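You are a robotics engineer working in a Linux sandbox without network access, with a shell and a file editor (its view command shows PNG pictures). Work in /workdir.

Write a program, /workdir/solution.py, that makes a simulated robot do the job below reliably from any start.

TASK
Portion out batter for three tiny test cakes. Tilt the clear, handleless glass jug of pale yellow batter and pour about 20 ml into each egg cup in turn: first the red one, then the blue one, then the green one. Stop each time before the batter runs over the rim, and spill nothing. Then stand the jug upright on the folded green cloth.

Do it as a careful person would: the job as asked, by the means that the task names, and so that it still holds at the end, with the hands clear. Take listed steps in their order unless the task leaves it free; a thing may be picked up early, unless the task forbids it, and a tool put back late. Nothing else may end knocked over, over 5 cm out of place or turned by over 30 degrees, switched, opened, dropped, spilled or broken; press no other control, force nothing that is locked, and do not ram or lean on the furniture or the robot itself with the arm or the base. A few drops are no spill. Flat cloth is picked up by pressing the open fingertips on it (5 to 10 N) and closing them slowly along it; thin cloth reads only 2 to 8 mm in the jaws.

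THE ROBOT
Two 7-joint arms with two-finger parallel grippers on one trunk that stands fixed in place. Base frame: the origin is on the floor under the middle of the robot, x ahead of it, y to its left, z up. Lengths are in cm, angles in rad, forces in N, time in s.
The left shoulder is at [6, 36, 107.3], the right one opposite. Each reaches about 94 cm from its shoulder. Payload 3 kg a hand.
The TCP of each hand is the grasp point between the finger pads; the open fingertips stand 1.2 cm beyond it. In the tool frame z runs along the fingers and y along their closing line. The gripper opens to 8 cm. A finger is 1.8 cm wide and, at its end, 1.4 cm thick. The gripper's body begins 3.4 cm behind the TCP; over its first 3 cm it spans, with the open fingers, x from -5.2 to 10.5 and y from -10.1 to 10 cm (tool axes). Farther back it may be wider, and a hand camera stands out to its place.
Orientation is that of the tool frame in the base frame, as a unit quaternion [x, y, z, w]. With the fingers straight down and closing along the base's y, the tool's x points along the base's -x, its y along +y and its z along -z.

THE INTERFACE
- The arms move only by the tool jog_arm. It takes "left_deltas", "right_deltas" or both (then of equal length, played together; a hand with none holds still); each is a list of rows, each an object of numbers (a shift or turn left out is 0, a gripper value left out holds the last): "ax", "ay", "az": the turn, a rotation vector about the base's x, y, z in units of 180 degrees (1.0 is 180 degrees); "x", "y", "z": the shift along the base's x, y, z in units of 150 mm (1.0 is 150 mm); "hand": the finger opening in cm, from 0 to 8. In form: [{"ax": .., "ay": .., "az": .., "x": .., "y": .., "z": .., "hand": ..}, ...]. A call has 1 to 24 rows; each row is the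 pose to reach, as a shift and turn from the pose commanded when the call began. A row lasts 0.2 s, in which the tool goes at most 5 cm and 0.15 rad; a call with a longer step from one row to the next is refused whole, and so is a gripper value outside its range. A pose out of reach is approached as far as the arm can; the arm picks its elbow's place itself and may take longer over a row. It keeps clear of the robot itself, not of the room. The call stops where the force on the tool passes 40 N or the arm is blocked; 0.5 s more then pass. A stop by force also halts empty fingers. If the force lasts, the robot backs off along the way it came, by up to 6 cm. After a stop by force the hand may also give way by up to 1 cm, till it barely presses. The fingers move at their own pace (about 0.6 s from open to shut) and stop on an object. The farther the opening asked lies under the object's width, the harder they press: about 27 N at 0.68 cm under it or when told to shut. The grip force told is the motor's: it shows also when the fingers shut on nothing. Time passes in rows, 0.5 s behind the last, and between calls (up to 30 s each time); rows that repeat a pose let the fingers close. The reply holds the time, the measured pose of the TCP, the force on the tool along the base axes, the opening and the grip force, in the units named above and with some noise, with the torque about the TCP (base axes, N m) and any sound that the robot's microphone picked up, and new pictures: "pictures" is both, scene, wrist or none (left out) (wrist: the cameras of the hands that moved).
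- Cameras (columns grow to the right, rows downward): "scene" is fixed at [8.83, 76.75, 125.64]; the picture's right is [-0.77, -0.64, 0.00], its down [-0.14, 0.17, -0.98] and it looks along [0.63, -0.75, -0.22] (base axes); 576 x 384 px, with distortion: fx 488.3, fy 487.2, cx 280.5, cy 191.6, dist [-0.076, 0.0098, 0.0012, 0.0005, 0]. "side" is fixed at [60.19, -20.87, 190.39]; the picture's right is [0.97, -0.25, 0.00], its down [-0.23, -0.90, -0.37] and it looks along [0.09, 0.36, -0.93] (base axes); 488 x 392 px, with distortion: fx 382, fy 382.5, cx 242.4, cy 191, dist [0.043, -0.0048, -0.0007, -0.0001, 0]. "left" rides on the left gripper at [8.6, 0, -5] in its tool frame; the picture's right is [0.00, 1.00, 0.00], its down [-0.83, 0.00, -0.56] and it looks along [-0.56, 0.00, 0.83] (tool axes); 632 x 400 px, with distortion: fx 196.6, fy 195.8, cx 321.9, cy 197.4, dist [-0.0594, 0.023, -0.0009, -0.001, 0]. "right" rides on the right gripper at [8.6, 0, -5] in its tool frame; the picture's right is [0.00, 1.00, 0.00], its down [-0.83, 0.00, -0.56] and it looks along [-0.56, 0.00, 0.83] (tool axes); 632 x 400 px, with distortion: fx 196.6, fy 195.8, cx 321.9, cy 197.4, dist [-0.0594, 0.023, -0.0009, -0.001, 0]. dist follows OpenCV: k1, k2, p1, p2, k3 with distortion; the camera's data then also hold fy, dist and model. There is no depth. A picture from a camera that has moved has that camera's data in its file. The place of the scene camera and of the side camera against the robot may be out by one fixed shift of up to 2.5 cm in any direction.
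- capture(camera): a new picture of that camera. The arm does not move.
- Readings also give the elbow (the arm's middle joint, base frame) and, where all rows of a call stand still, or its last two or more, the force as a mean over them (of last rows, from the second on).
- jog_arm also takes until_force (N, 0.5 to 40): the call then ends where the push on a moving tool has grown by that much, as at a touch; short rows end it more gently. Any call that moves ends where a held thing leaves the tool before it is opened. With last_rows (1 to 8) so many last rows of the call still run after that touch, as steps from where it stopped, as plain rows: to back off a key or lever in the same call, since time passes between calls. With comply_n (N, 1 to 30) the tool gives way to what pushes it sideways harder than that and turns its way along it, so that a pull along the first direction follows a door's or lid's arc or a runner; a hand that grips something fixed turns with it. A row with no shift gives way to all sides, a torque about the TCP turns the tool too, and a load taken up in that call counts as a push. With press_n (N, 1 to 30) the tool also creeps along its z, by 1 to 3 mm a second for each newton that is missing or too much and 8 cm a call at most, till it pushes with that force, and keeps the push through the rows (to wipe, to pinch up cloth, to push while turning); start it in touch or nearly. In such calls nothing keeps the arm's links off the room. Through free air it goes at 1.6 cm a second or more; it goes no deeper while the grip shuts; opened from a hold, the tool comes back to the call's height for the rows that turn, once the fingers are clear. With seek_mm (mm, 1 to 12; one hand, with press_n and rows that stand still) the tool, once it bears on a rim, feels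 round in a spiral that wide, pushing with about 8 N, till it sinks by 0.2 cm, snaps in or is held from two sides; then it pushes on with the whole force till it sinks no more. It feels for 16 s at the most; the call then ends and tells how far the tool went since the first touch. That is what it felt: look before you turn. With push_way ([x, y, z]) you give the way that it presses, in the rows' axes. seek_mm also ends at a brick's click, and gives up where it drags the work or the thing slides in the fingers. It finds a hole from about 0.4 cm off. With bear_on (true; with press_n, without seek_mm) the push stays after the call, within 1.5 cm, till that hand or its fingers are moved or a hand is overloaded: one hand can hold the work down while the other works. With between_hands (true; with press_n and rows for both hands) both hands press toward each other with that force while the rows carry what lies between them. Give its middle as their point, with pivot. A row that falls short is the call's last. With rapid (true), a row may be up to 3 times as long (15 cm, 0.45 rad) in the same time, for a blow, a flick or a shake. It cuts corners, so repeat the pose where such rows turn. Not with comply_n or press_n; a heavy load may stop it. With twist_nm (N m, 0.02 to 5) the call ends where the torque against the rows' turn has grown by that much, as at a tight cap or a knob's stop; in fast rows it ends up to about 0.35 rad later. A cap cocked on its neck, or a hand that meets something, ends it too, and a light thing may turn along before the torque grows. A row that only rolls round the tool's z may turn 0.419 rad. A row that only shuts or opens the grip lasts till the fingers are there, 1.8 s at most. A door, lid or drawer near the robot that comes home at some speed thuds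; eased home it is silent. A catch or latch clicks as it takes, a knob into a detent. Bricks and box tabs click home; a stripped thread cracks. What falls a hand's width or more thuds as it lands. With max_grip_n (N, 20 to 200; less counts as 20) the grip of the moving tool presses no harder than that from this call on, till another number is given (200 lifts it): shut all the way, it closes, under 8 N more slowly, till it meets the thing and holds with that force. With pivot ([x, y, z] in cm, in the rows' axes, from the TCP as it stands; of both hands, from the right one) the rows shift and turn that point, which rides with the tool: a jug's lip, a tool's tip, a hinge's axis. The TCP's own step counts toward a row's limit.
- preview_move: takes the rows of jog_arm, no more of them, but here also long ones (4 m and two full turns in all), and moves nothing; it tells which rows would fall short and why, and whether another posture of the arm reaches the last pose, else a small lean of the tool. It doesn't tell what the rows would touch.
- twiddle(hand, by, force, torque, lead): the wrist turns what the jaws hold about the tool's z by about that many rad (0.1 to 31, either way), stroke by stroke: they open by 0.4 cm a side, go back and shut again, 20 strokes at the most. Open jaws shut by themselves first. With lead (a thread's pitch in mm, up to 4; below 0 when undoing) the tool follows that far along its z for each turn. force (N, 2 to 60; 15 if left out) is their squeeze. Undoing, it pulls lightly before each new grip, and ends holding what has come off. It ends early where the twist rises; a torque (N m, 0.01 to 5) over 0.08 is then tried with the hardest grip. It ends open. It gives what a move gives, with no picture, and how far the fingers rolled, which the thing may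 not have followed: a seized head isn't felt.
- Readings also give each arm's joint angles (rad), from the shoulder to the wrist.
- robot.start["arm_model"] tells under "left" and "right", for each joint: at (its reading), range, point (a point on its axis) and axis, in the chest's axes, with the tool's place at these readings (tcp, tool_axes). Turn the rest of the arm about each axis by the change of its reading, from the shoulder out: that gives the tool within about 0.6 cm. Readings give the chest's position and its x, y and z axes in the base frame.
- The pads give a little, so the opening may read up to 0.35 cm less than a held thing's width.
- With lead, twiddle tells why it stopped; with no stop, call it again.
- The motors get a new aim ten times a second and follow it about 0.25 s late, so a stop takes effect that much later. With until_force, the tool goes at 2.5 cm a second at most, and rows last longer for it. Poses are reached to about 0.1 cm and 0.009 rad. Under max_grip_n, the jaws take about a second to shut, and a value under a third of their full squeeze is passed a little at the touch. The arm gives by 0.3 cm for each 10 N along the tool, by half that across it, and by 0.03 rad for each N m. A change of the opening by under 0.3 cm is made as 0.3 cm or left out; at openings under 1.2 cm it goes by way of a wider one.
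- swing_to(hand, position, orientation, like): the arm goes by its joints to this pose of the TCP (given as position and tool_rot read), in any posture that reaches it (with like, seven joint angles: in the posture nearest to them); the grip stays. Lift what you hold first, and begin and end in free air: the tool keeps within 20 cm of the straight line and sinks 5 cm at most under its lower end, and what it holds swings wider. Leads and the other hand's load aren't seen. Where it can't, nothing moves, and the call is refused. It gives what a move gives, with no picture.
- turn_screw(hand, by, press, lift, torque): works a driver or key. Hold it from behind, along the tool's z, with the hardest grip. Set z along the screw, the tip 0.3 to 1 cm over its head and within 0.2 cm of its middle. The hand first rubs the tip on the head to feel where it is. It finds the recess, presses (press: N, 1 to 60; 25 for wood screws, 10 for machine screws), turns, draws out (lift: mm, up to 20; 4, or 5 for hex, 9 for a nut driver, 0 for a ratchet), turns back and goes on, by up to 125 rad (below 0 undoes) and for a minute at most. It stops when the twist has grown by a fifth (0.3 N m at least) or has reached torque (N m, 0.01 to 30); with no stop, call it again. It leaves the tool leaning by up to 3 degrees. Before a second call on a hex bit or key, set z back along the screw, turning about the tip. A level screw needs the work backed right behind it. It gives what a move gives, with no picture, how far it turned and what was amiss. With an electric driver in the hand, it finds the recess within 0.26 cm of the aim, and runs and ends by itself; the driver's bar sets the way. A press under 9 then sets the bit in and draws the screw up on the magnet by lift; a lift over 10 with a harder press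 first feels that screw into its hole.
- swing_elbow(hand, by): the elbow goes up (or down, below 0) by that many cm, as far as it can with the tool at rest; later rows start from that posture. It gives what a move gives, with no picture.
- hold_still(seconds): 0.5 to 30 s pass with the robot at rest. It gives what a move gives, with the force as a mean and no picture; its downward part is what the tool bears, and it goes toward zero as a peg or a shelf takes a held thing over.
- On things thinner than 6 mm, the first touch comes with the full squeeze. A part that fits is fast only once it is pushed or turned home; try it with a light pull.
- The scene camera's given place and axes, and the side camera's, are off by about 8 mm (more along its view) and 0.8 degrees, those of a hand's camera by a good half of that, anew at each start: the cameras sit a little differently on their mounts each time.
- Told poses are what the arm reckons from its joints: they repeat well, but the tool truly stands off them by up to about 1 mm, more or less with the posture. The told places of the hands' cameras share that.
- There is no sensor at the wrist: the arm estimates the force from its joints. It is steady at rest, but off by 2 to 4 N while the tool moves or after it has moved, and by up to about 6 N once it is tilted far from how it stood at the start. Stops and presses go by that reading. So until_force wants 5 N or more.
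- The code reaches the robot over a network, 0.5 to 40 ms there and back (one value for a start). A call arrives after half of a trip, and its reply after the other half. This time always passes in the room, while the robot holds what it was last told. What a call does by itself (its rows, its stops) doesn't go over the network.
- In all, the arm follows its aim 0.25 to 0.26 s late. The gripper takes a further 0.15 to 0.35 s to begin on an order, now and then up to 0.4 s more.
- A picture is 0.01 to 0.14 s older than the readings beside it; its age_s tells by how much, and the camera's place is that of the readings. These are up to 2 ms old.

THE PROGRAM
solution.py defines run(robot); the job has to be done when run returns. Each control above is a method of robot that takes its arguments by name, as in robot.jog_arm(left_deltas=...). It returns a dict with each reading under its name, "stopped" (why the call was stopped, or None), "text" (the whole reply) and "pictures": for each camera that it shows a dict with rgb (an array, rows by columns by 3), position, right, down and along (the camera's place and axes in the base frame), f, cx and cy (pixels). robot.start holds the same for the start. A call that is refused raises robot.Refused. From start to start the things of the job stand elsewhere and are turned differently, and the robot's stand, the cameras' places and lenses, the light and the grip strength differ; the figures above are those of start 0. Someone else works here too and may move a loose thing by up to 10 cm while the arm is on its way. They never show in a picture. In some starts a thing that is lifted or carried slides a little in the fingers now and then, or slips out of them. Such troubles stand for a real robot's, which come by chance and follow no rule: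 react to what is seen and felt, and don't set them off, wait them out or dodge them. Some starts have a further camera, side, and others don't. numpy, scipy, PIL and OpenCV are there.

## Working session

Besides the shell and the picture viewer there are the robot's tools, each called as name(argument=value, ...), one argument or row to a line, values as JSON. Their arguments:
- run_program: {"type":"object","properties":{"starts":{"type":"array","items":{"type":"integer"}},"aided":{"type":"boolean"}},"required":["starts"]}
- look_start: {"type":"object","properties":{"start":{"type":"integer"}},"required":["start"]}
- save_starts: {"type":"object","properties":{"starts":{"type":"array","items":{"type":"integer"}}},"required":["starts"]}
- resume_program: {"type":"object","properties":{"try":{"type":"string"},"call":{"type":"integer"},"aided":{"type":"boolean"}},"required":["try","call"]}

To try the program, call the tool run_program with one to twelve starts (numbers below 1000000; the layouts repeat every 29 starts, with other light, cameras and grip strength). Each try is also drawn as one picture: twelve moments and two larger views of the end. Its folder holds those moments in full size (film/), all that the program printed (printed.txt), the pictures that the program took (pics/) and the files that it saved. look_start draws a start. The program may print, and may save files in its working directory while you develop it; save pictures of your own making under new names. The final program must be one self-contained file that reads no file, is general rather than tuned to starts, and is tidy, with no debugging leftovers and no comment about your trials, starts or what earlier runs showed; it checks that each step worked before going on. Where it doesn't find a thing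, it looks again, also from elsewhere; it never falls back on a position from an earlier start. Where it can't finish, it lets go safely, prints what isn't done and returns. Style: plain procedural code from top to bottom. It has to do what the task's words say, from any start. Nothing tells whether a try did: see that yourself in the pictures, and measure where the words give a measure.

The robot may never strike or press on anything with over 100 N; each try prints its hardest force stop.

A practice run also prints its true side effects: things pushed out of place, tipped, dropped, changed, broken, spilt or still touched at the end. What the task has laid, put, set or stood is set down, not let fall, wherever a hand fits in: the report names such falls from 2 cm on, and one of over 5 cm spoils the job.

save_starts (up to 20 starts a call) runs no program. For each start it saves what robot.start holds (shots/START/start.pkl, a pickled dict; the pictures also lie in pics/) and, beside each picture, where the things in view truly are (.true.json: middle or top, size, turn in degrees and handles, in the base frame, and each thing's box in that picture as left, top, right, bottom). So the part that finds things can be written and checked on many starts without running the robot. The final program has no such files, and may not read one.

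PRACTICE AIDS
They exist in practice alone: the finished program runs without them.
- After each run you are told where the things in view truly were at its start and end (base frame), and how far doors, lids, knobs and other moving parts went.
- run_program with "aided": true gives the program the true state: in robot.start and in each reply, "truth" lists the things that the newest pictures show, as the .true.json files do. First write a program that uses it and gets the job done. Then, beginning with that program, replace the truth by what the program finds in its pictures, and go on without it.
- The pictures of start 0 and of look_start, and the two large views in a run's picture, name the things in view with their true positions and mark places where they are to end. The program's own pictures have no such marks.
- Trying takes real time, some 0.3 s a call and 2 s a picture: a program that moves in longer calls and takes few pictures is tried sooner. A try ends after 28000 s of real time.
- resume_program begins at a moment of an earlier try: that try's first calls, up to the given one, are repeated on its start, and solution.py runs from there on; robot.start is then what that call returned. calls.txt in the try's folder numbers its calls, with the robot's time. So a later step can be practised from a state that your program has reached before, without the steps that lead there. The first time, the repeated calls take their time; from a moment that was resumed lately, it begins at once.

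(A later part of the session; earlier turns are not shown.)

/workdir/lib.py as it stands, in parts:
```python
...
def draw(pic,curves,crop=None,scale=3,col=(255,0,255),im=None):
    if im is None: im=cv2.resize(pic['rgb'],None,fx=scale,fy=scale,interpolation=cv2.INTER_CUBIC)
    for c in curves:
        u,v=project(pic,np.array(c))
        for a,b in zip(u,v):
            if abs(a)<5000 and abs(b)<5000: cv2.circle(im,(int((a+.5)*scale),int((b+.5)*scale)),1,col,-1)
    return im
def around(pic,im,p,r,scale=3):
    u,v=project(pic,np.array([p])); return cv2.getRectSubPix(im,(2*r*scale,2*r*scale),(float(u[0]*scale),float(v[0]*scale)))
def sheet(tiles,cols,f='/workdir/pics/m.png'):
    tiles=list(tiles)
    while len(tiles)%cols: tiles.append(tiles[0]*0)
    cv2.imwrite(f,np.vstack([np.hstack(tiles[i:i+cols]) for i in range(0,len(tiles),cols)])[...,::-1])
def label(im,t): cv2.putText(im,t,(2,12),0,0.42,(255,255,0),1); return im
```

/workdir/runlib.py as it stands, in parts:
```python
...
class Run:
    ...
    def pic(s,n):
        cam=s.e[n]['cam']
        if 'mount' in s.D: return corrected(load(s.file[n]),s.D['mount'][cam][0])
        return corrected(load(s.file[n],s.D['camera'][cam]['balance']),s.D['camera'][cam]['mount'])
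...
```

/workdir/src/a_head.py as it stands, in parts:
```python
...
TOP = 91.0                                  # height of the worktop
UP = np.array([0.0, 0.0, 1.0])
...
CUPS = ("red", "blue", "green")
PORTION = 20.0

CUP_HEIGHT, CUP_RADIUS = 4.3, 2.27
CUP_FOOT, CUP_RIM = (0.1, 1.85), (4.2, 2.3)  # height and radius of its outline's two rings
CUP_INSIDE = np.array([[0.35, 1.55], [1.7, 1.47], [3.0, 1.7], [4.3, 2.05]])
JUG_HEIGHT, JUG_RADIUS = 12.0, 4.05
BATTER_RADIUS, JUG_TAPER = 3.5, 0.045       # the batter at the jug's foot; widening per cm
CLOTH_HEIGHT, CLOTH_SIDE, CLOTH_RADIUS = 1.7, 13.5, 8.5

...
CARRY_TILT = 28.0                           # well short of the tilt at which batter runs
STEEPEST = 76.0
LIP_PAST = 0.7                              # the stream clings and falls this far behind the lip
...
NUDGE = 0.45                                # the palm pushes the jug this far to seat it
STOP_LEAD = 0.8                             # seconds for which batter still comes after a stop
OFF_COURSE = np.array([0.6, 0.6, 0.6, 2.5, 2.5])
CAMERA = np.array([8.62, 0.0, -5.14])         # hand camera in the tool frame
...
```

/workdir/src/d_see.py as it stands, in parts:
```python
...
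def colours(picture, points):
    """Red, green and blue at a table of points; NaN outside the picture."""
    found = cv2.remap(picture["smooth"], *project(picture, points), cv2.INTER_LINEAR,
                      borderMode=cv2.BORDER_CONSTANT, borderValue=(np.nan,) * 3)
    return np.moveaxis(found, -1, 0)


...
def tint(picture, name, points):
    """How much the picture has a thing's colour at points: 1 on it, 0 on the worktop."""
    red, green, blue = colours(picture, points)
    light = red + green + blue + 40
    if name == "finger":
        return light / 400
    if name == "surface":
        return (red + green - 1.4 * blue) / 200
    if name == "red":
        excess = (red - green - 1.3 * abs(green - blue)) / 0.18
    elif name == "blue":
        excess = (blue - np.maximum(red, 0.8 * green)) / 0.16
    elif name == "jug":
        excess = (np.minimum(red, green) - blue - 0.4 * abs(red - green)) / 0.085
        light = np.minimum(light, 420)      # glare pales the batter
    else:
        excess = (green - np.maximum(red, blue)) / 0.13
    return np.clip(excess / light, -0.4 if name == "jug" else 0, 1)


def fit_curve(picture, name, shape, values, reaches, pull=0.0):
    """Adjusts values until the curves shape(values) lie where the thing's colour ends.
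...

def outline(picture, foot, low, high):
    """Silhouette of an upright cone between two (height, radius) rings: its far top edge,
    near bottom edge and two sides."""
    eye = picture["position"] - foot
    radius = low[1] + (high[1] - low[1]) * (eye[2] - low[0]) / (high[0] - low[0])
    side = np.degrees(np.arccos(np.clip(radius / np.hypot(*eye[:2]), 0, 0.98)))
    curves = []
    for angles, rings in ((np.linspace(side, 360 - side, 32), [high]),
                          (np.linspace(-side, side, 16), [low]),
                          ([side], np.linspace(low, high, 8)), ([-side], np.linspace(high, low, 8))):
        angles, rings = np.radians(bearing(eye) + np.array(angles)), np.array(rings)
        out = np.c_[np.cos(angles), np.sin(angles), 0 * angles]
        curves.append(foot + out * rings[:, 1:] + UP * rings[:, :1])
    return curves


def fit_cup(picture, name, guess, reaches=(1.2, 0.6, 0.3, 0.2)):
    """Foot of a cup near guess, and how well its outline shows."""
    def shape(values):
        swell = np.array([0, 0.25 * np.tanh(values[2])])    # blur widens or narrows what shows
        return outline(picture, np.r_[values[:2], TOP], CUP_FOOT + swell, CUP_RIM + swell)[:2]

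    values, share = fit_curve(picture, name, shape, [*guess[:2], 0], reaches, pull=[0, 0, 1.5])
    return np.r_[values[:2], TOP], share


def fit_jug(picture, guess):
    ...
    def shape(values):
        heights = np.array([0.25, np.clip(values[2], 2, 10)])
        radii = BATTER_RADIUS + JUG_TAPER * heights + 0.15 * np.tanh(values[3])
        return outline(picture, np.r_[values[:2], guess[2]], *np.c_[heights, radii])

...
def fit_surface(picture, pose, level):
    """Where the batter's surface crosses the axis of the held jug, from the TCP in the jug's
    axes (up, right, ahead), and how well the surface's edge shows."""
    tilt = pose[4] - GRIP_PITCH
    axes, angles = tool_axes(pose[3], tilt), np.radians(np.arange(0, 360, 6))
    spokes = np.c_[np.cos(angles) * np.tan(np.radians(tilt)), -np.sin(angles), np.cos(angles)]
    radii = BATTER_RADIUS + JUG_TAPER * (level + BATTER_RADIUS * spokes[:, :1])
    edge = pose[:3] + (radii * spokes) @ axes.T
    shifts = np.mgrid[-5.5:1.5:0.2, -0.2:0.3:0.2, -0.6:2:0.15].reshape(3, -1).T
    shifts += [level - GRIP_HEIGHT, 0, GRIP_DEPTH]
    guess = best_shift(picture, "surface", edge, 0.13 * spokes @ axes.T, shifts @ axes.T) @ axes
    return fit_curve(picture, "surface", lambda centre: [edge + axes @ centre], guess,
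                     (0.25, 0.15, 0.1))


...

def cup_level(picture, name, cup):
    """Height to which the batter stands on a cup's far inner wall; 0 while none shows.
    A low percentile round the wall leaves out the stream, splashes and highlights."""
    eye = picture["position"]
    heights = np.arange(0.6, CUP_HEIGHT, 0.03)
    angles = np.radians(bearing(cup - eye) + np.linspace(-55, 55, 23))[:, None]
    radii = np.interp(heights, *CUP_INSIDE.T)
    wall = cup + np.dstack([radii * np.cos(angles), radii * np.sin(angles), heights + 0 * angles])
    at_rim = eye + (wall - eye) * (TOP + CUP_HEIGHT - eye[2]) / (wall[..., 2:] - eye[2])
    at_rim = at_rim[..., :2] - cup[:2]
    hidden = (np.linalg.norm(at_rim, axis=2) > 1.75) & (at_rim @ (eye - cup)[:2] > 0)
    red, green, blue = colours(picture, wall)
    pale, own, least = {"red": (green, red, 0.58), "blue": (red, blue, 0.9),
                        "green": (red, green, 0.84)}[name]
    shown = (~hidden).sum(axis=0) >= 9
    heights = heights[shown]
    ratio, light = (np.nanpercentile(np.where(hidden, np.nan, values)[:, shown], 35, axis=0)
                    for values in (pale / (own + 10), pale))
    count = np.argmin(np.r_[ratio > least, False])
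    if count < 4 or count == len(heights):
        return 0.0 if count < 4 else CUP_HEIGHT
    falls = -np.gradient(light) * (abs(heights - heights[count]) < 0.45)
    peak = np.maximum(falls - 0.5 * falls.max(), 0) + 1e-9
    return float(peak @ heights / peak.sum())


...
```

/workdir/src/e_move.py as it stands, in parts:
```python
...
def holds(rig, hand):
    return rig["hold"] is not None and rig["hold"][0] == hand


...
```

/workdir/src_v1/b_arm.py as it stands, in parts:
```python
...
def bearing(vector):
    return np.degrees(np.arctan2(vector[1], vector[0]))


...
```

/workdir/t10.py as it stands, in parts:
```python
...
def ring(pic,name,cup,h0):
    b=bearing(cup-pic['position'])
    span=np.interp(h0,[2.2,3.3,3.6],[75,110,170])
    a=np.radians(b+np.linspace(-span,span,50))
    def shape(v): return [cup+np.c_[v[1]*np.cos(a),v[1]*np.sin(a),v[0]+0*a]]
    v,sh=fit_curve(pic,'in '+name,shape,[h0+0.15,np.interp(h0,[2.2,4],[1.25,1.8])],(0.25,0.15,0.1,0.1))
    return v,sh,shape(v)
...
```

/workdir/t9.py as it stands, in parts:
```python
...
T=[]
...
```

```bash
cd /workdir && cat > t13.py <<'E'
exec(open('runlib.py').read())
import sys
CUP_INSIDE=np.array([[0.35,1.45],[2.48,1.35],[2.87,1.43],[3.05,1.54],[3.4,1.68],[3.7,1.76],[3.93,1.88],[4.3,2.05]])
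old_tint=tint
K=0.5
def tint(picture,name,points):
    if name.startswith('in '):
        r,g,b=colours(picture,points)
        return ((g if name=='in red' else r)-K*b)/110
    return old_tint(picture,name,points)
def arc(foot,height,radius,middle,half,n=24):
    a=np.radians(middle+np.linspace(-half,half,n))
    return foot+np.c_[radius*np.cos(a),radius*np.sin(a),height+0*a]
RIN=2.03
def pool(p,name,cup,level):
    toward=bearing(p['position']-cup)
    def shape(v):
        foot=np.r_[v[:2],TOP]
        return [arc(foot,v[2],np.interp(v[2],*CUP_INSIDE.T),toward+180,65,30),arc(foot,CUP_HEIGHT,RIN,toward,45)]
    v,s=fit_curve(p,'in '+name,shape,[*cup[:2],level],(0.45,0.25,0.15,0.1))
    return v,s,shape(v)
if __name__=='__main__':
  R=Run('013_start6'); T=[]
  for name,ns in (('red',(118,122,133,148,163,178,193,238)),('blue',(350,353,363,378))):
    for n in ns:
        p=R.pic(n); cup=R.e[n]['things'][name]; l=cup_level(p,name,cup)
        out=[]
        for K in (0,0.5,0.9):
            v,s,c=pool(p,name,cup,l); out.append(f'{v[2]:.3f} {s:.2f} {v[:2]-cup[:2]}')
        K=0.5; v,s,c=pool(p,name,cup,l)
        print(n,name,round(l,2),*out,sep=' | ')
        T.append(label(around(p,draw(p,c,scale=6),cup+UP*3.4,30,6),f'{name} {n}'))
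  sheet(T,4)
E
python3 t13.py
```

```text
118 | red | 3.54 | 3.629 0.93 [-0.02  0.15] | 3.629 0.93 [-0.02  0.15] | 3.624 0.98 [-0.04  0.13]
122 | red | 3.67 | 3.755 0.93 [-0.02  0.16] | 3.753 0.93 [-0.02  0.15] | 3.745 1.00 [-0.05  0.12]
133 | red | 3.76 | 3.814 0.89 [-0.02  0.16] | 3.817 0.93 [-0.03  0.15] | 3.818 1.00 [-0.06  0.13]
148 | red | 3.93 | 4.029 0.81 [0.1  0.23] | 4.023 0.87 [0.08 0.21] | 3.997 1.00 [-0.    0.15]
163 | red | 4.03 | 4.110 0.80 [0.1  0.22] | 4.102 0.83 [0.08 0.2 ] | 4.079 1.00 [0.02 0.15]
178 | red | 4.11 | 4.194 0.80 [0.04 0.16] | 4.202 0.93 [0.07 0.19] | 4.178 1.00 [0.04 0.14]
193 | red | 4.11 | 4.245 0.76 [-0.03  0.16] | 4.253 0.81 [-0.05  0.15] | 4.232 1.00 [0.03 0.16]
238 | red | 4.18 | 4.271 0.83 [-0.05  0.12] | 4.266 0.91 [-0.03  0.13] | 4.241 1.00 [-0.01  0.12]
350 | blue | 3.75 | 3.781 0.96 [-0.04  0.08] | 3.774 0.98 [-0.04  0.06] | 3.765 1.00 [-0.05  0.01]
353 | blue | 3.83 | 3.858 0.94 [0.01 0.12] | 3.846 0.96 [0.   0.08] | 3.825 1.00 [-0.02  0.02]
363 | blue | 3.96 | 4.005 0.96 [-0.05  0.08] | 3.995 0.98 [-0.05  0.05] | 3.978 1.00 [-0.05  0.  ]
378 | blue | 4.3 | 4.179 0.96 [0.   0.09] | 4.169 1.00 [0.   0.06] | 4.164 1.00 [0.   0.03]
```

View /workdir/pics/m.png

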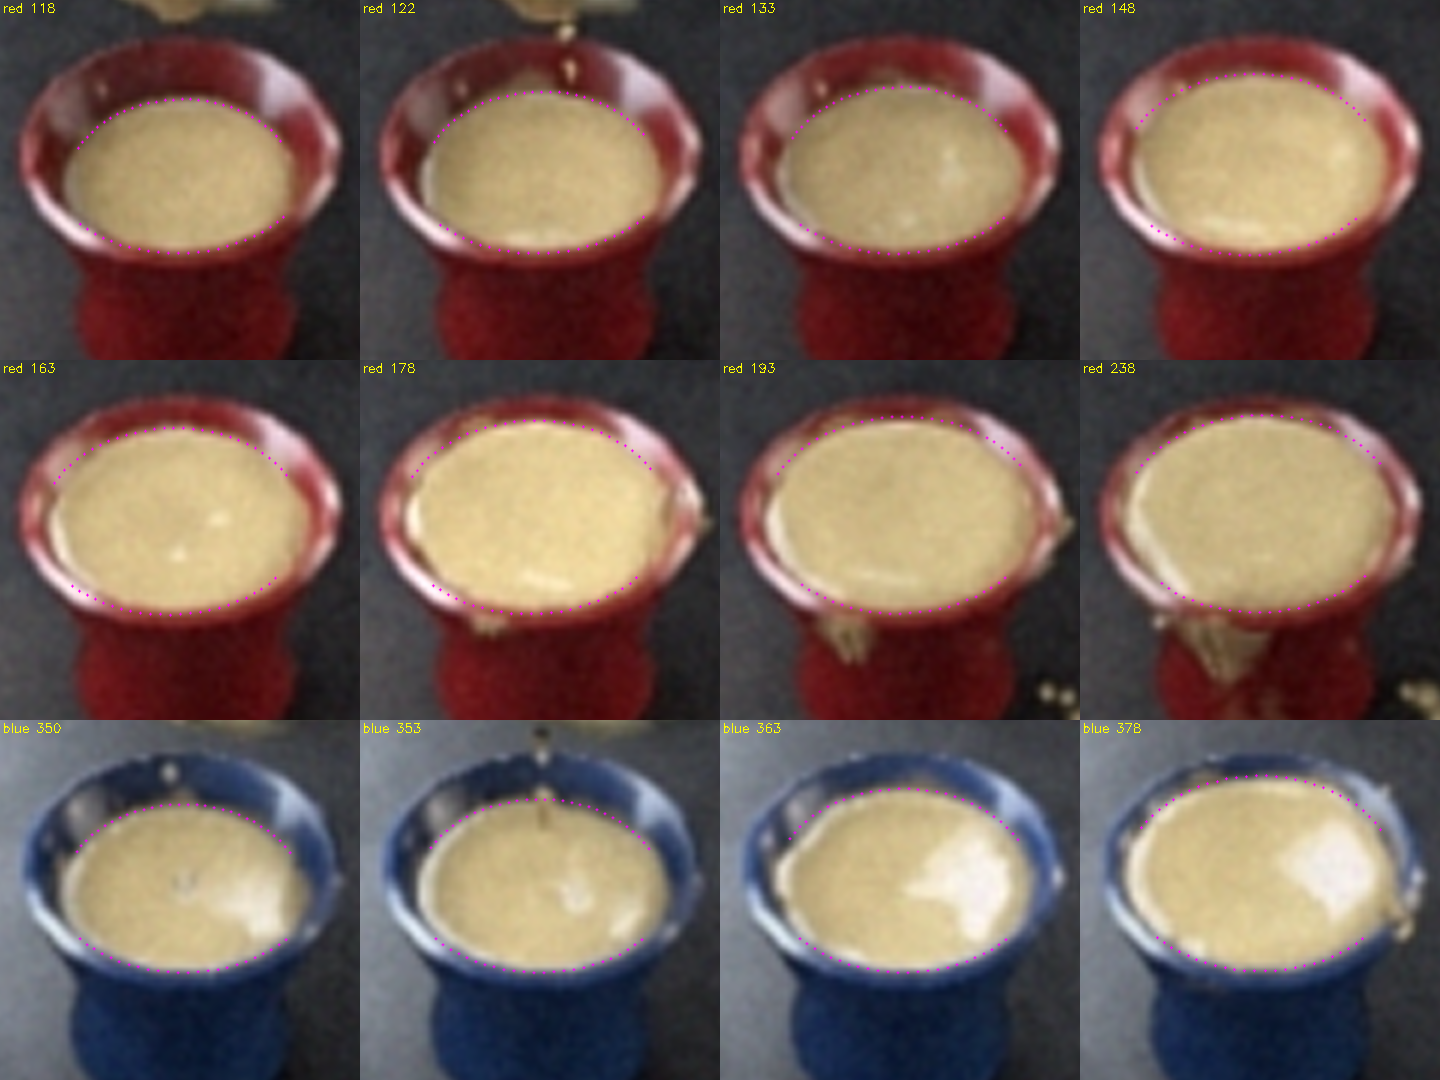

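```bash
cd /workdir && cat > t14.py <<'E'
import numpy as np
z=np.arange(0.4,12,0.02)+0.01
def vol(tilt,head=0.25):
    R=3.33+0.043*z; Rt=3.33+0.043*12
    # liquid where x > x0(z)
    x0=Rt-(12-z)/np.tan(np.radians(tilt))-head/np.sin(np.radians(tilt))
    c=np.clip(x0/R,-1,1)
    return np.sum(R*R*(np.arccos(c)-c*np.sqrt(1-c*c)))*0.02
def lev(V):
    R=3.33+0.043*z; return np.interp(V,np.cumsum(np.pi*R*R)*0.02,z)
for t in (45,50,54,57.5,60.7,64.6,68,72,76,80,84): print(t,[ (round(vol(t,h)),round(lev(vol(t,h)),2)) for h in (0.15,0.3)])
E
python3 t14.py; cat t2.py | head -40; for r in runs/00[89]* runs/01[01]*; do echo $r; grep -E "fit_jug|fit_surface" $r/printed.txt | head -2 | cut -c1-150; grep cup_level $r/printed.txt | awk '$5>0' | head -1; done
```

```text
45 [(313, np.float64(8.43)), (322, np.float64(8.64))]
50 [(284, np.float64(7.75)), (294, np.float64(7.98))]
54 [(257, np.float64(7.1)), (268, np.float64(7.35))]
57.5 [(229, np.float64(6.42)), (241, np.float64(6.7))]
60.7 [(200, np.float64(5.7)), (212, np.float64(5.99))]
64.6 [(163, np.float64(4.76)), (174, np.float64(5.06))]
68 [(131, np.float64(3.95)), (142, np.float64(4.24))]
72 [(96, np.float64(3.04)), (107, np.float64(3.32))]
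76 [(65, np.float64(2.19)), (75, np.float64(2.45))]
80 [(38, np.float64(1.44)), (46, np.float64(1.67))]
84 [(15, np.float64(0.83)), (22, np.float64(1.02))]
from lib import *
S=[];E={k:[] for k in ('red','blue','green','jug','cloth')};A=[];b=[];tiles=[]
for s in range(40):
    st=start(s); th=truth(s)
    for h in ('left','right'):
        pic=st['pictures'][h]; sh,q=camera_mount(pic)
        R=Rotation.from_quat(st[h+'_tool_rot']).as_matrix()
        if q<0.7: sh=sh*0
        S.append(sh); pic=corrected(pic,sh)
        o=[]
        for n in E:
            t=time.time(); f=find(pic,n); dt=time.time()-t
            if f is None: o.append(n+' -'); continue
            e=f[0]-th[n]; o.append(f'{n} {e[0]:.1f},{e[1]:.1f} ({f[1]:.2f})'+(' !!!' if np.linalg.norm(e)>2 else ''))
            if np.linalg.norm(e)<2:
                E[n].append(e)
                if n in CUPS:
                    d=th[n]+UP*3-pic['position']; J=np.c_[np.eye(2),-d[:2]/d[2]]@R; A.append(J); b.append(e[:2])
        print(s,h,sh,' | '.join(o))
S=np.array(S); print(len(S),S.mean(0),S.std(0),abs(S).max(0))
for n in E: print(n,len(E[n]),np.mean(E[n],0),np.std(E[n],0))
print('shift excess',np.linalg.lstsq(np.vstack(A),np.concatenate(b),rcond=None)[0],dt)
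runs/008_start0
runs/008_start1
[45] t=44.8 cup_level red 1.26 6.6 ml  tilt 54.7 54.8
runs/008_start3
[55] t=50.2 cup_level red 1.28 6.7 ml  tilt 64.2 64.3
runs/008_start4
[49] t=47.6 cup_level red 0.69 2.6 ml  tilt 56.3 56.4
runs/009_start1
runs/010_start1
runs/011_start6
[13] t=18.4 fit_surface [ 0.47 -0.04  1.04] 0.97 level 6.70 slide [-0.33 -0.04  0.09] true 
[20] t=56.2 fit_surface [ 0.47 -0.02  1.04] 1.00 level 6.37 slide [-0.   -0.02  0.09] true [ 0.    0.06 -0.03]
[60] t=112.3 cup_level red 1.05 5.2 ml  tilt 58.0 57.8
```

```bash
cd /workdir && python3 - <<'E'
import re
def sub(f,a,b,cnt=1):
    s=open(f).read(); assert a in s,(f,a); open(f,'w').write(s.replace(a,b,cnt))
sub('src/a_head.py','PORTION = 20.0\n','PORTION = 17.8                              # as near to 20 as stays under the rim\nSHORT = 16.3                                # a cup with less than this is topped up\n')
sub('src/a_head.py','CUP_INSIDE = np.array([[0.35, 1.55], [1.7, 1.47], [3.0, 1.7], [4.3, 2.05]])\n',
'''CUP_LEVELS = (0.0, 2.55, 3.1, 3.45, 3.8, 4.0, CUP_HEIGHT)
CUP_INSIDE = (1.45, 1.36, 1.56, 1.69, 1.81, 1.91, 2.05)     # radius at those levels
CUP_HOLDS = (0.0, 3.6, 7.0, 9.7, 12.7, 15.0, 19.7)          # volume up to them
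''')
sub('src/a_head.py','BATTER_RADIUS, JUG_TAPER = 3.5, 0.045       # the batter at the jug\'s foot; widening per cm\n',
'JUG_INSIDE, JUG_TAPER = 3.35, 0.045         # inner radius at the foot; widening per cm\n')
sub('src/a_head.py','STEEPEST = 76.0','STEEPEST = 78.0')
sub('src/a_head.py','STOP_LEAD = 0.8                             # seconds for which batter still comes after a stop\n','')
f='src/d_see.py'
sub(f,'''    if name == "red":
        excess''','''    if name.startswith("batter"):
        return ((green if name == "batter in red" else red) - 0.9 * blue) / 90
    if name == "red":
        excess''')
sub(f,'radii = BATTER_RADIUS + JUG_TAPER * heights + 0.15 * np.tanh(values[3])','radii = JUG_INSIDE + JUG_TAPER * heights + 0.15 * (1 + np.tanh(values[3]))')
sub(f,'radii = BATTER_RADIUS + JUG_TAPER * (level + BATTER_RADIUS * spokes[:, :1])','radii = JUG_INSIDE + JUG_TAPER * (level + JUG_INSIDE * spokes[:, :1])')
s=open(f).read()
s=s[:s.index('def cup_level')]+'''def rough_level(picture, name, cup):
    """Height to which the batter stands on a cup's far inner wall; 0 while none shows.
    A low percentile round the wall leaves out the stream, splashes and highlights."""
    eye, heights = picture["position"], np.arange(0.6, CUP_HEIGHT, 0.03)
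    wall = ring(cup, bearing(cup - eye) + np.linspace(-55, 55, 23)[:, None], heights,
                np.interp(heights, CUP_LEVELS, CUP_INSIDE))
    at_rim = eye + (wall - eye) * (TOP + CUP_HEIGHT - eye[2]) / (wall[..., 2:] - eye[2])
    at_rim = at_rim[..., :2] - cup[:2]
    hidden = (np.linalg.norm(at_rim, axis=2) > 1.75) & (at_rim @ (eye - cup)[:2] > 0)
    red, green, blue = colours(picture, wall)
    pale, own, least = {"red": (green, red, 0.58), "blue": (red, blue, 0.9),
                        "green": (red, green, 0.84)}[name]
    shown = (~hidden).sum(axis=0) >= 9
    ratio = np.nanpercentile(np.where(hidden, np.nan, pale / (own + 10))[:, shown], 35, axis=0)
    count = np.argmin(np.r_[ratio > least, False])
    return heights[shown][count - 1] if count >= 4 else 0.0


def cup_volume(picture, name, cup):
    """How much batter a cup holds. High up, the level follows from how far the batter
    reaches from the near rim, which does not depend on knowing the cup's place exactly."""
    near = bearing(picture["position"] - cup)

    def shape(values):
        foot, level = np.r_[values[:2], TOP], values[2]
        return [ring(foot, near + np.linspace(115, 245, 30), level,
                     np.interp(level, CUP_LEVELS, CUP_INSIDE)),
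                ring(foot, near + np.linspace(-45, 45, 24), CUP_HEIGHT, CUP_INSIDE[-1] - 0.02)]

    level = rough_level(picture, name, cup)
    if level > 2.9:
        values, share = fit_curve(picture, "batter in " + name, shape,
                                  [*cup[:2], min(level, 4.0)], (0.5, 0.25, 0.15, 0.1))
        level = values[2] if share > 0.6 else level
    return np.interp(level, CUP_LEVELS, CUP_HOLDS)
'''
s=s.replace('''def outline(picture, foot, low, high):''','''def ring(foot, angles, height, radius):
    """Points round an upright axis."""
    x, y = radius * np.cos(np.radians(angles)), radius * np.sin(np.radians(angles))
    return foot + np.stack(np.broadcast_arrays(x, y, height), axis=-1)


def outline(picture, foot, low, high):''')
a=s.index('    curves = []\n    for angles, rings'); b=s.index('def fit_cup')
s=s[:a]+'''    near, slope = bearing(eye), np.linspace(low, high, 8)
    return [ring(foot, near + np.linspace(side, 360 - side, 32), *high),
            ring(foot, near + np.linspace(-side, side, 16), *low),
            ring(foot, near + side, *slope.T), ring(foot, near - side, *slope[::-1].T)]


'''+s[b:]
open(f,'w').write(s)
E
cat > t15.py <<'E'
exec(open('runlib.py').read())
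import sys,re
for run in sys.argv[1:]:
    R=Run(run); print(run)
    ns=[(int(m[1]),m[2]) for m in (re.match(r'\[(\d+)\] t=\S+ cup_\w+ (\w+)',l) for l in open(f'runs/{run}/printed.txt')) if m]
    o=[]
    for n,name in ns:
        if n not in R.file: continue
        p=R.pic(n); cup=R.e[n]['things'][name]; t=time.process_time(); v=cup_volume(p,name,cup)
        o.append(f'{n}{name[0]} {rough_level(p,name,cup):.2f} {v:.1f}')
    print(' | '.join(o), time.process_time()-t)
E
python3 t15.py 013_start6 011_start6 | fold -w 220
```

```text
013_start6
33r 0.00 0.0 | 35r 0.00 0.0 | 37r 0.00 0.0 | 39r 0.00 0.0 | 41r 0.00 0.0 | 43r 0.00 0.0 | 45r 0.00 0.0 | 47r 0.00 0.0 | 49r 0.00 0.0 | 51r 0.00 0.0 | 53r 0.00 0.0 | 55r 1.20 1.7 | 56r 1.26 1.8 | 57r 1.20 1.7 | 58r 1.20 1
.7 | 59r 1.29 1.8 | 60r 1.44 2.0 | 61r 1.56 2.2 | 62r 1.50 2.1 | 63r 1.65 2.3 | 64r 1.74 2.5 | 65r 1.92 2.7 | 66r 2.01 2.8 | 67r 2.04 2.9 | 68r 1.98 2.8 | 69r 1.95 2.8 | 71r 1.98 2.8 | 72r 2.19 3.1 | 73r 2.31 3.3 | 74r 2
.40 3.4 | 75r 2.43 3.4 | 76r 2.49 3.5 | 77r 2.43 3.4 | 78r 2.52 3.6 | 80r 2.55 3.6 | 81r 2.52 3.6 | 82r 2.55 3.6 | 83r 2.70 4.5 | 84r 2.67 4.3 | 85r 2.76 4.9 | 86r 2.67 4.3 | 87r 2.73 4.7 | 89r 2.79 5.1 | 90r 2.79 5.1 | 
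91r 2.85 5.5 | 92r 2.88 5.6 | 93r 2.91 6.6 | 94r 2.97 6.9 | 95r 3.00 7.1 | 96r 3.00 7.1 | 97r 3.03 7.3 | 98r 3.12 8.0 | 99r 3.21 8.5 | 100r 3.21 8.6 | 101r 3.18 8.4 | 102r 3.21 8.7 | 104r 3.30 9.2 | 105r 3.30 9.2 | 106r 
3.39 9.6 | 107r 3.45 10.2 | 108r 3.42 10.1 | 109r 3.42 10.0 | 110r 3.45 10.2 | 111r 3.45 10.3 | 113r 3.48 10.5 | 114r 3.54 10.5 | 115r 3.54 10.7 | 116r 3.54 10.9 | 117r 3.57 11.0 | 118r 3.57 11.1 | 119r 3.60 11.3 | 120r 
3.63 11.5 | 122r 3.75 12.2 | 123r 3.78 12.3 | 133r 3.78 12.9 | 148r 3.96 15.0 | 163r 4.02 16.3 | 178r 4.14 17.8 | 193r 4.23 18.6 | 208r 4.17 18.3 | 223r 4.20 18.8 | 238r 4.23 18.8 | 247b 0.00 0.0 | 249b 0.00 0.0 | 251b 0
.00 0.0 | 253b 0.00 0.0 | 255b 0.00 0.0 | 257b 0.00 0.0 | 259b 0.00 0.0 | 261b 0.87 1.2 | 262b 0.90 1.3 | 263b 0.93 1.3 | 264b 0.90 1.3 | 265b 1.11 1.6 | 266b 1.14 1.6 | 267b 1.14 1.6 | 268b 1.14 1.6 | 269b 1.17 1.7 | 27
0b 1.26 1.8 | 272b 1.62 2.3 | 273b 1.77 2.5 | 274b 1.65 2.3 | 275b 1.77 2.5 | 276b 1.71 2.4 | 277b 1.89 2.7 | 278b 1.98 2.8 | 279b 2.04 2.9 | 280b 2.13 3.0 | 281b 2.25 3.2 | 282b 2.46 3.5 | 283b 2.40 3.4 | 284b 2.55 3.6 
| 285b 2.58 3.8 | 286b 2.61 4.0 | 287b 2.58 3.8 | 288b 2.64 4.2 | 289b 2.64 4.2 | 290b 2.64 4.2 | 292b 2.67 4.3 | 293b 2.76 4.9 | 294b 2.76 4.9 | 295b 2.73 4.7 | 296b 2.82 5.3 | 297b 2.79 5.1 | 298b 2.76 4.9 | 299b 2.79 
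5.1 | 301b 2.79 5.1 | 302b 2.79 5.1 | 303b 2.82 5.3 | 304b 2.85 5.5 | 305b 2.85 5.5 | 306b 2.82 5.3 | 307b 2.82 5.3 | 308b 2.85 5.5 | 310b 2.88 5.6 | 311b 2.91 5.9 | 312b 2.88 5.6 | 313b 2.91 6.0 | 314b 2.97 6.3 | 315b 3
.00 6.4 | 316b 3.00 6.5 | 317b 3.00 6.5 | 319b 3.03 6.6 | 320b 3.03 6.6 | 321b 3.03 6.6 | 322b 3.06 6.7 | 323b 3.12 7.2 | 324b 3.15 7.3 | 325b 3.27 8.0 | 326b 3.27 8.2 | 327b 3.36 8.6 | 328b 3.33 8.6 | 329b 3.36 8.8 | 33
0b 3.39 8.9 | 331b 3.39 9.0 | 333b 3.48 9.7 | 334b 3.51 9.8 | 335b 3.54 10.1 | 336b 3.51 10.0 | 337b 3.54 10.2 | 338b 3.54 10.3 | 339b 3.57 10.3 | 340b 3.57 10.4 | 342b 3.66 10.9 | 343b 3.66 10.9 | 344b 3.66 11.1 | 345b 
3.66 11.1 | 346b 3.72 11.8 | 347b 3.78 12.1 | 348b 3.81 12.3 | 349b 3.81 12.3 | 350b 3.84 12.4 | 351b 3.84 12.3 | 353b 3.87 13.0 | 363b 4.02 14.8 | 378b 4.29 17.6 | 393b 4.29 18.4 | 408b 4.29 19.7 | 423b 4.29 19.7 | 438b
 4.29 19.7 0.03978245999999963
011_start6
34r 0.00 0.0 | 36r 0.00 0.0 | 38r 0.00 0.0 | 40r 0.00 0.0 | 42r 0.00 0.0 | 44r 0.00 0.0 | 46r 0.00 0.0 | 48r 0.00 0.0 | 50r 0.00 0.0 | 52r 0.00 0.0 | 54r 0.00 0.0 | 56r 0.00 0.0 | 58r 0.00 0.0 | 60r 1.11 1.6 | 61r 1.23 1
.7 | 71r 1.08 1.5 | 76r 1.47 2.1 | 78r 1.44 2.0 | 79r 1.47 2.1 | 80r 1.47 2.1 | 81r 1.47 2.1 | 82r 1.47 2.1 | 83r 1.44 2.0 | 84r 1.41 2.0 | 85r 1.47 2.1 | 87r 1.65 2.3 | 88r 1.68 2.4 | 89r 1.71 2.4 | 90r 1.77 2.5 | 91r 1
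.77 2.5 | 92r 1.77 2.5 | 93r 1.77 2.5 | 94r 1.80 2.5 | 96r 1.62 2.3 | 97r 1.65 2.3 | 98r 1.65 2.3 | 99r 1.83 2.6 | 100r 1.95 2.8 | 101r 1.98 2.8 | 102r 1.98 2.8 | 103r 2.01 2.8 | 104r 1.98 2.8 | 106r 2.01 2.8 | 107r 1.98
 2.8 | 108r 2.01 2.8 | 109r 1.98 2.8 | 110r 1.80 2.5 | 111r 2.01 2.8 | 112r 1.95 2.8 | 113r 1.95 2.8 | 115r 2.13 3.0 | 116r 2.37 3.3 | 126r 2.46 3.5 | 131r 2.49 3.5 | 133r 2.49 3.5 | 134r 2.49 3.5 | 135r 2.52 3.6 | 136r 
2.49 3.5 | 137r 2.52 3.6 | 138r 2.49 3.5 | 139r 2.49 3.5 | 140r 2.49 3.5 | 142r 2.49 3.5 | 143r 2.49 3.5 | 144r 2.52 3.6 | 145r 2.49 3.5 | 146r 2.49 3.5 | 147r 2.49 3.5 | 148r 2.49 3.5 | 149r 2.52 3.6 | 151r 2.52 3.6 | 1
52r 2.52 3.6 | 153r 2.52 3.6 | 154r 2.49 3.5 | 155r 2.49 3.5 | 156r 2.49 3.5 | 157r 2.49 3.5 | 158r 2.49 3.5 | 160r 2.49 3.5 | 161r 2.49 3.5 | 162r 2.49 3.5 | 163r 2.49 3.5 | 164r 2.52 3.6 | 165r 2.49 3.5 | 166r 2.49 3.5
 | 167r 2.49 3.5 | 169r 2.46 3.5 | 170r 2.49 3.5 | 171r 2.52 3.6 | 172r 2.49 3.5 | 173r 2.49 3.5 | 174r 2.58 3.8 | 175r 2.49 3.5 | 176r 2.55 3.6 | 178r 2.58 3.8 | 179r 2.58 3.8 | 180r 2.55 3.6 | 181r 2.55 3.6 | 182r 2.58
 3.8 | 183r 2.67 4.3 | 184r 2.73 4.7 | 185r 2.64 4.2 | 186r 2.70 4.5 | 188r 2.70 4.5 | 189r 2.67 4.3 | 190r 2.73 4.7 | 191r 2.67 4.3 | 192r 2.70 4.5 | 193r 2.73 4.7 | 194r 2.73 4.7 | 195r 2.73 4.7 | 197r 2.76 4.9 | 198r 
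2.76 4.9 | 199r 2.76 4.9 | 200r 2.76 4.9 | 201r 2.76 4.9 | 202r 2.79 5.1 | 203r 2.82 5.3 | 204r 2.79 5.1 | 206r 2.85 5.5 | 207r 2.85 5.5 | 208r 2.88 5.6 | 209r 2.91 6.6 | 210r 2.88 5.6 | 211r 2.91 6.6 | 212r 2.91 6.8 | 2
13r 2.91 6.5 | 215r 3.00 7.2 | 216r 3.00 7.2 | 226r 3.06 7.5 | 231r 3.06 7.4 | 233r 3.09 7.4 | 234r 3.06 7.4 | 235r 3.06 7.5 | 236r 3.06 7.5 | 237r 3.06 7.5 | 238r 3.09 7.6 | 239r 3.09 7.6 | 240r 3.09 7.6 | 242r 3.09 7.7
 | 243r 3.09 7.8 | 244r 3.09 7.9 | 245r 3.09 7.9 | 246r 3.12 8.2 | 247r 3.15 8.4 | 248r 3.18 8.4 | 249r 3.18 8.4 | 250r 3.15 8.4 | 251r 3.18 8.7 | 253r 3.21 8.9 | 254r 3.18 8.9 | 255r 3.21 9.0 | 256r 3.18 8.8 | 257r 3.21
 9.0 | 258r 3.21 8.9 | 259r 3.21 8.9 | 260r 3.18 8.9 | 262r 3.18 8.9 | 263r 3.21 9.0 | 264r 3.21 8.9 | 265r 3.21 8.9 | 266r 3.21 8.9 | 267r 3.21 8.9 | 268r 3.21 8.9 | 269r 3.21 8.7 | 271r 3.21 8.8 | 272r 3.21 8.7 | 273r 
3.27 8.7 | 274r 3.24 8.9 | 275r 3.24 9.1 | 276r 3.27 8.9 | 277r 3.21 8.7 | 278r 3.24 8.8 | 280r 3.27 8.9 | 281r 3.27 9.0 | 282r 3.27 9.1 | 283r 3.30 9.1 | 284r 3.33 9.2 | 285r 3.30 9.2 | 286r 3.33 9.3 | 287r 3.36 9.7 | 2
89r 3.45 10.3 | 299r 3.48 10.5 | 304r 3.48 10.7 | 306r 3.51 10.5 | 307r 3.51 10.6 | 308r 3.51 10.8 | 309r 3.51 10.6 | 310r 3.54 10.7 | 311r 3.48 10.4 | 312r 3.54 10.8 | 313r 3.51 10.7 | 315r 3.51 10.6 | 316r 3.48 10.5 | 
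317r 3.51 10.5 | 318r 3.51 10.5 | 319r 3.54 10.7 | 320r 3.54 10.8 | 321r 3.54 10.7 | 322r 3.54 10.7 | 324r 3.48 10.4 | 325r 3.51 10.7 | 326r 3.51 10.7 | 327r 3.48 10.4 | 328r 3.51 10.6 | 329r 3.51 10.6 | 330r 3.51 10.7 |
 331r 3.51 10.5 | 333r 3.54 10.6 | 334r 3.51 10.6 | 335r 3.54 10.7 | 336r 3.48 10.3 | 337r 3.51 10.6 | 338r 3.54 10.6 | 339r 3.48 10.8 | 340r 3.57 10.9 | 341r 3.57 10.9 | 343r 3.57 11.0 | 344r 3.57 11.1 | 345r 3.54 11.1 
| 346r 3.60 11.1 | 347r 3.60 11.2 | 348r 3.60 11.3 | 349r 3.60 11.6 | 350r 3.69 11.7 | 352r 3.75 12.3 | 353r 3.69 12.1 | 354r 3.75 12.4 | 355r 3.72 12.2 | 356r 3.75 12.3 | 357r 3.72 12.5 | 358r 3.81 12.5 | 359r 3.72 12.4
 | 361r 3.81 12.6 | 362r 3.78 12.5 | 363r 3.75 12.6 | 364r 3.78 12.7 | 365r 3.81 13.0 | 366r 3.81 13.0 | 367r 3.81 13.2 | 368r 3.81 13.3 | 370r 3.81 13.3 | 371r 3.90 13.4 | 372r 3.90 13.4 | 373r 3.90 13.4 | 374r 3.96 13.
9 | 384r 3.99 15.4 | 389r 3.99 15.3 | 391r 3.99 15.4 | 392r 3.99 15.5 | 393r 3.99 15.4 | 394r 3.99 15.4 | 395r 3.99 15.4 | 396r 3.99 15.3 | 397r 3.99 15.1 | 398r 3.99 15.4 | 400r 3.99 15.3 | 401r 3.99 15.3 | 402r 3.99 15
.5 | 403r 3.99 15.4 | 404r 4.02 15.3 | 405r 3.99 15.4 | 406r 3.99 15.5 | 407r 3.99 15.4 | 409r 3.99 15.5 | 410r 4.02 15.4 | 411r 4.02 15.2 | 412r 3.99 15.5 | 413r 3.99 15.4 | 414r 4.02 15.6 | 415r 4.02 15.6 | 416r 4.02 1
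5.6 | 418r 4.05 15.9 | 428r 4.02 16.0 | 437b 0.00 0.0 | 439b 0.00 0.0 | 441b 0.00 0.0 | 443b 0.00 0.0 | 445b 0.00 0.0 | 447b 0.00 0.0 | 449b 0.00 0.0 | 451b 0.99 1.4 | 452b 1.17 1.7 | 453b 1.44 2.0 | 454b 1.56 2.2 | 455b
 1.62 2.3 | 456b 1.65 2.3 | 457b 1.95 2.8 | 458b 1.98 2.8 | 459b 2.01 2.8 | 460b 2.01 2.8 | 461b 2.16 3.0 | 462b 2.28 3.2 | 463b 2.52 3.6 | 464b 2.64 4.2 | 465b 2.67 4.3 | 466b 2.64 4.2 | 467b 2.64 4.2 | 468b 2.64 4.2 | 
470b 2.70 4.5 | 471b 2.73 4.7 | 472b 2.73 4.7 | 473b 2.76 4.9 | 474b 2.76 4.9 | 475b 2.79 5.1 | 476b 2.82 5.3 | 477b 2.82 5.3 | 479b 2.85 5.5 | 480b 2.85 5.5 | 481b 2.88 5.6 | 482b 2.88 5.6 | 483b 2.97 6.4 | 484b 3.03 6.
6 | 485b 3.00 6.6 | 486b 3.03 6.6 | 487b 3.12 7.1 | 488b 3.12 7.2 | 489b 3.18 7.5 | 490b 3.27 8.1 | 491b 3.27 8.2 | 492b 3.30 8.4 | 493b 3.30 8.6 | 494b 3.36 8.8 | 495b 3.36 8.7 | 496b 3.36 8.8 | 497b 3.36 9.0 | 499b 3.3
9 9.1 | 500b 3.45 9.4 | 501b 3.48 9.7 | 502b 3.51 10.0 | 503b 3.51 10.0 | 504b 3.51 10.1 | 505b 3.54 10.1 | 506b 3.54 10.2 | 508b 3.54 10.1 | 509b 3.60 10.4 | 510b 3.63 10.6 | 511b 3.63 11.0 | 512b 3.63 11.0 | 522b 3.87 
12.7 | 531g 0.00 0.0 | 533g 0.00 0.0 | 535g 0.00 0.0 | 537g 0.00 0.0 | 539g 0.00 0.0 | 541g 0.00 0.0 | 543g 0.00 0.0 | 545g 0.00 0.0 | 547g 1.38 1.9 | 548g 1.68 2.4 | 549g 2.04 2.9 | 550g 2.13 3.0 | 551g 2.37 3.3 | 552g 
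2.64 4.2 | 553g 2.73 4.7 | 554g 2.79 5.1 | 555g 2.88 5.6 | 556g 2.91 5.5 | 557g 3.00 5.6 | 558g 3.00 5.6 | 559g 3.03 5.8 | 560g 3.03 5.8 | 561g 3.03 6.0 | 563g 3.18 6.6 | 564g 3.21 6.8 | 565g 3.18 6.7 | 566g 3.27 7.2 | 5
67g 3.27 7.4 | 568g 3.30 7.4 | 569g 3.36 8.4 | 570g 3.39 8.5 | 571g 3.48 8.2 | 572g 3.48 8.9 | 573g 3.48 8.9 | 574g 3.57 9.1 | 575g 3.57 9.3 | 576g 3.60 9.2 | 577g 3.60 9.2 | 578g 3.63 9.8 | 579g 3.63 9.9 | 580g 3.75 10.
0 | 582g 3.72 10.3 | 583g 3.72 10.4 | 584g 3.78 10.8 | 585g 3.81 11.0 | 586g 3.87 11.1 | 587g 3.90 11.2 | 588g 3.87 11.2 | 589g 3.90 11.6 | 591g 4.02 12.6 | 601g 3.99 12.6 0.02792100099999928
```

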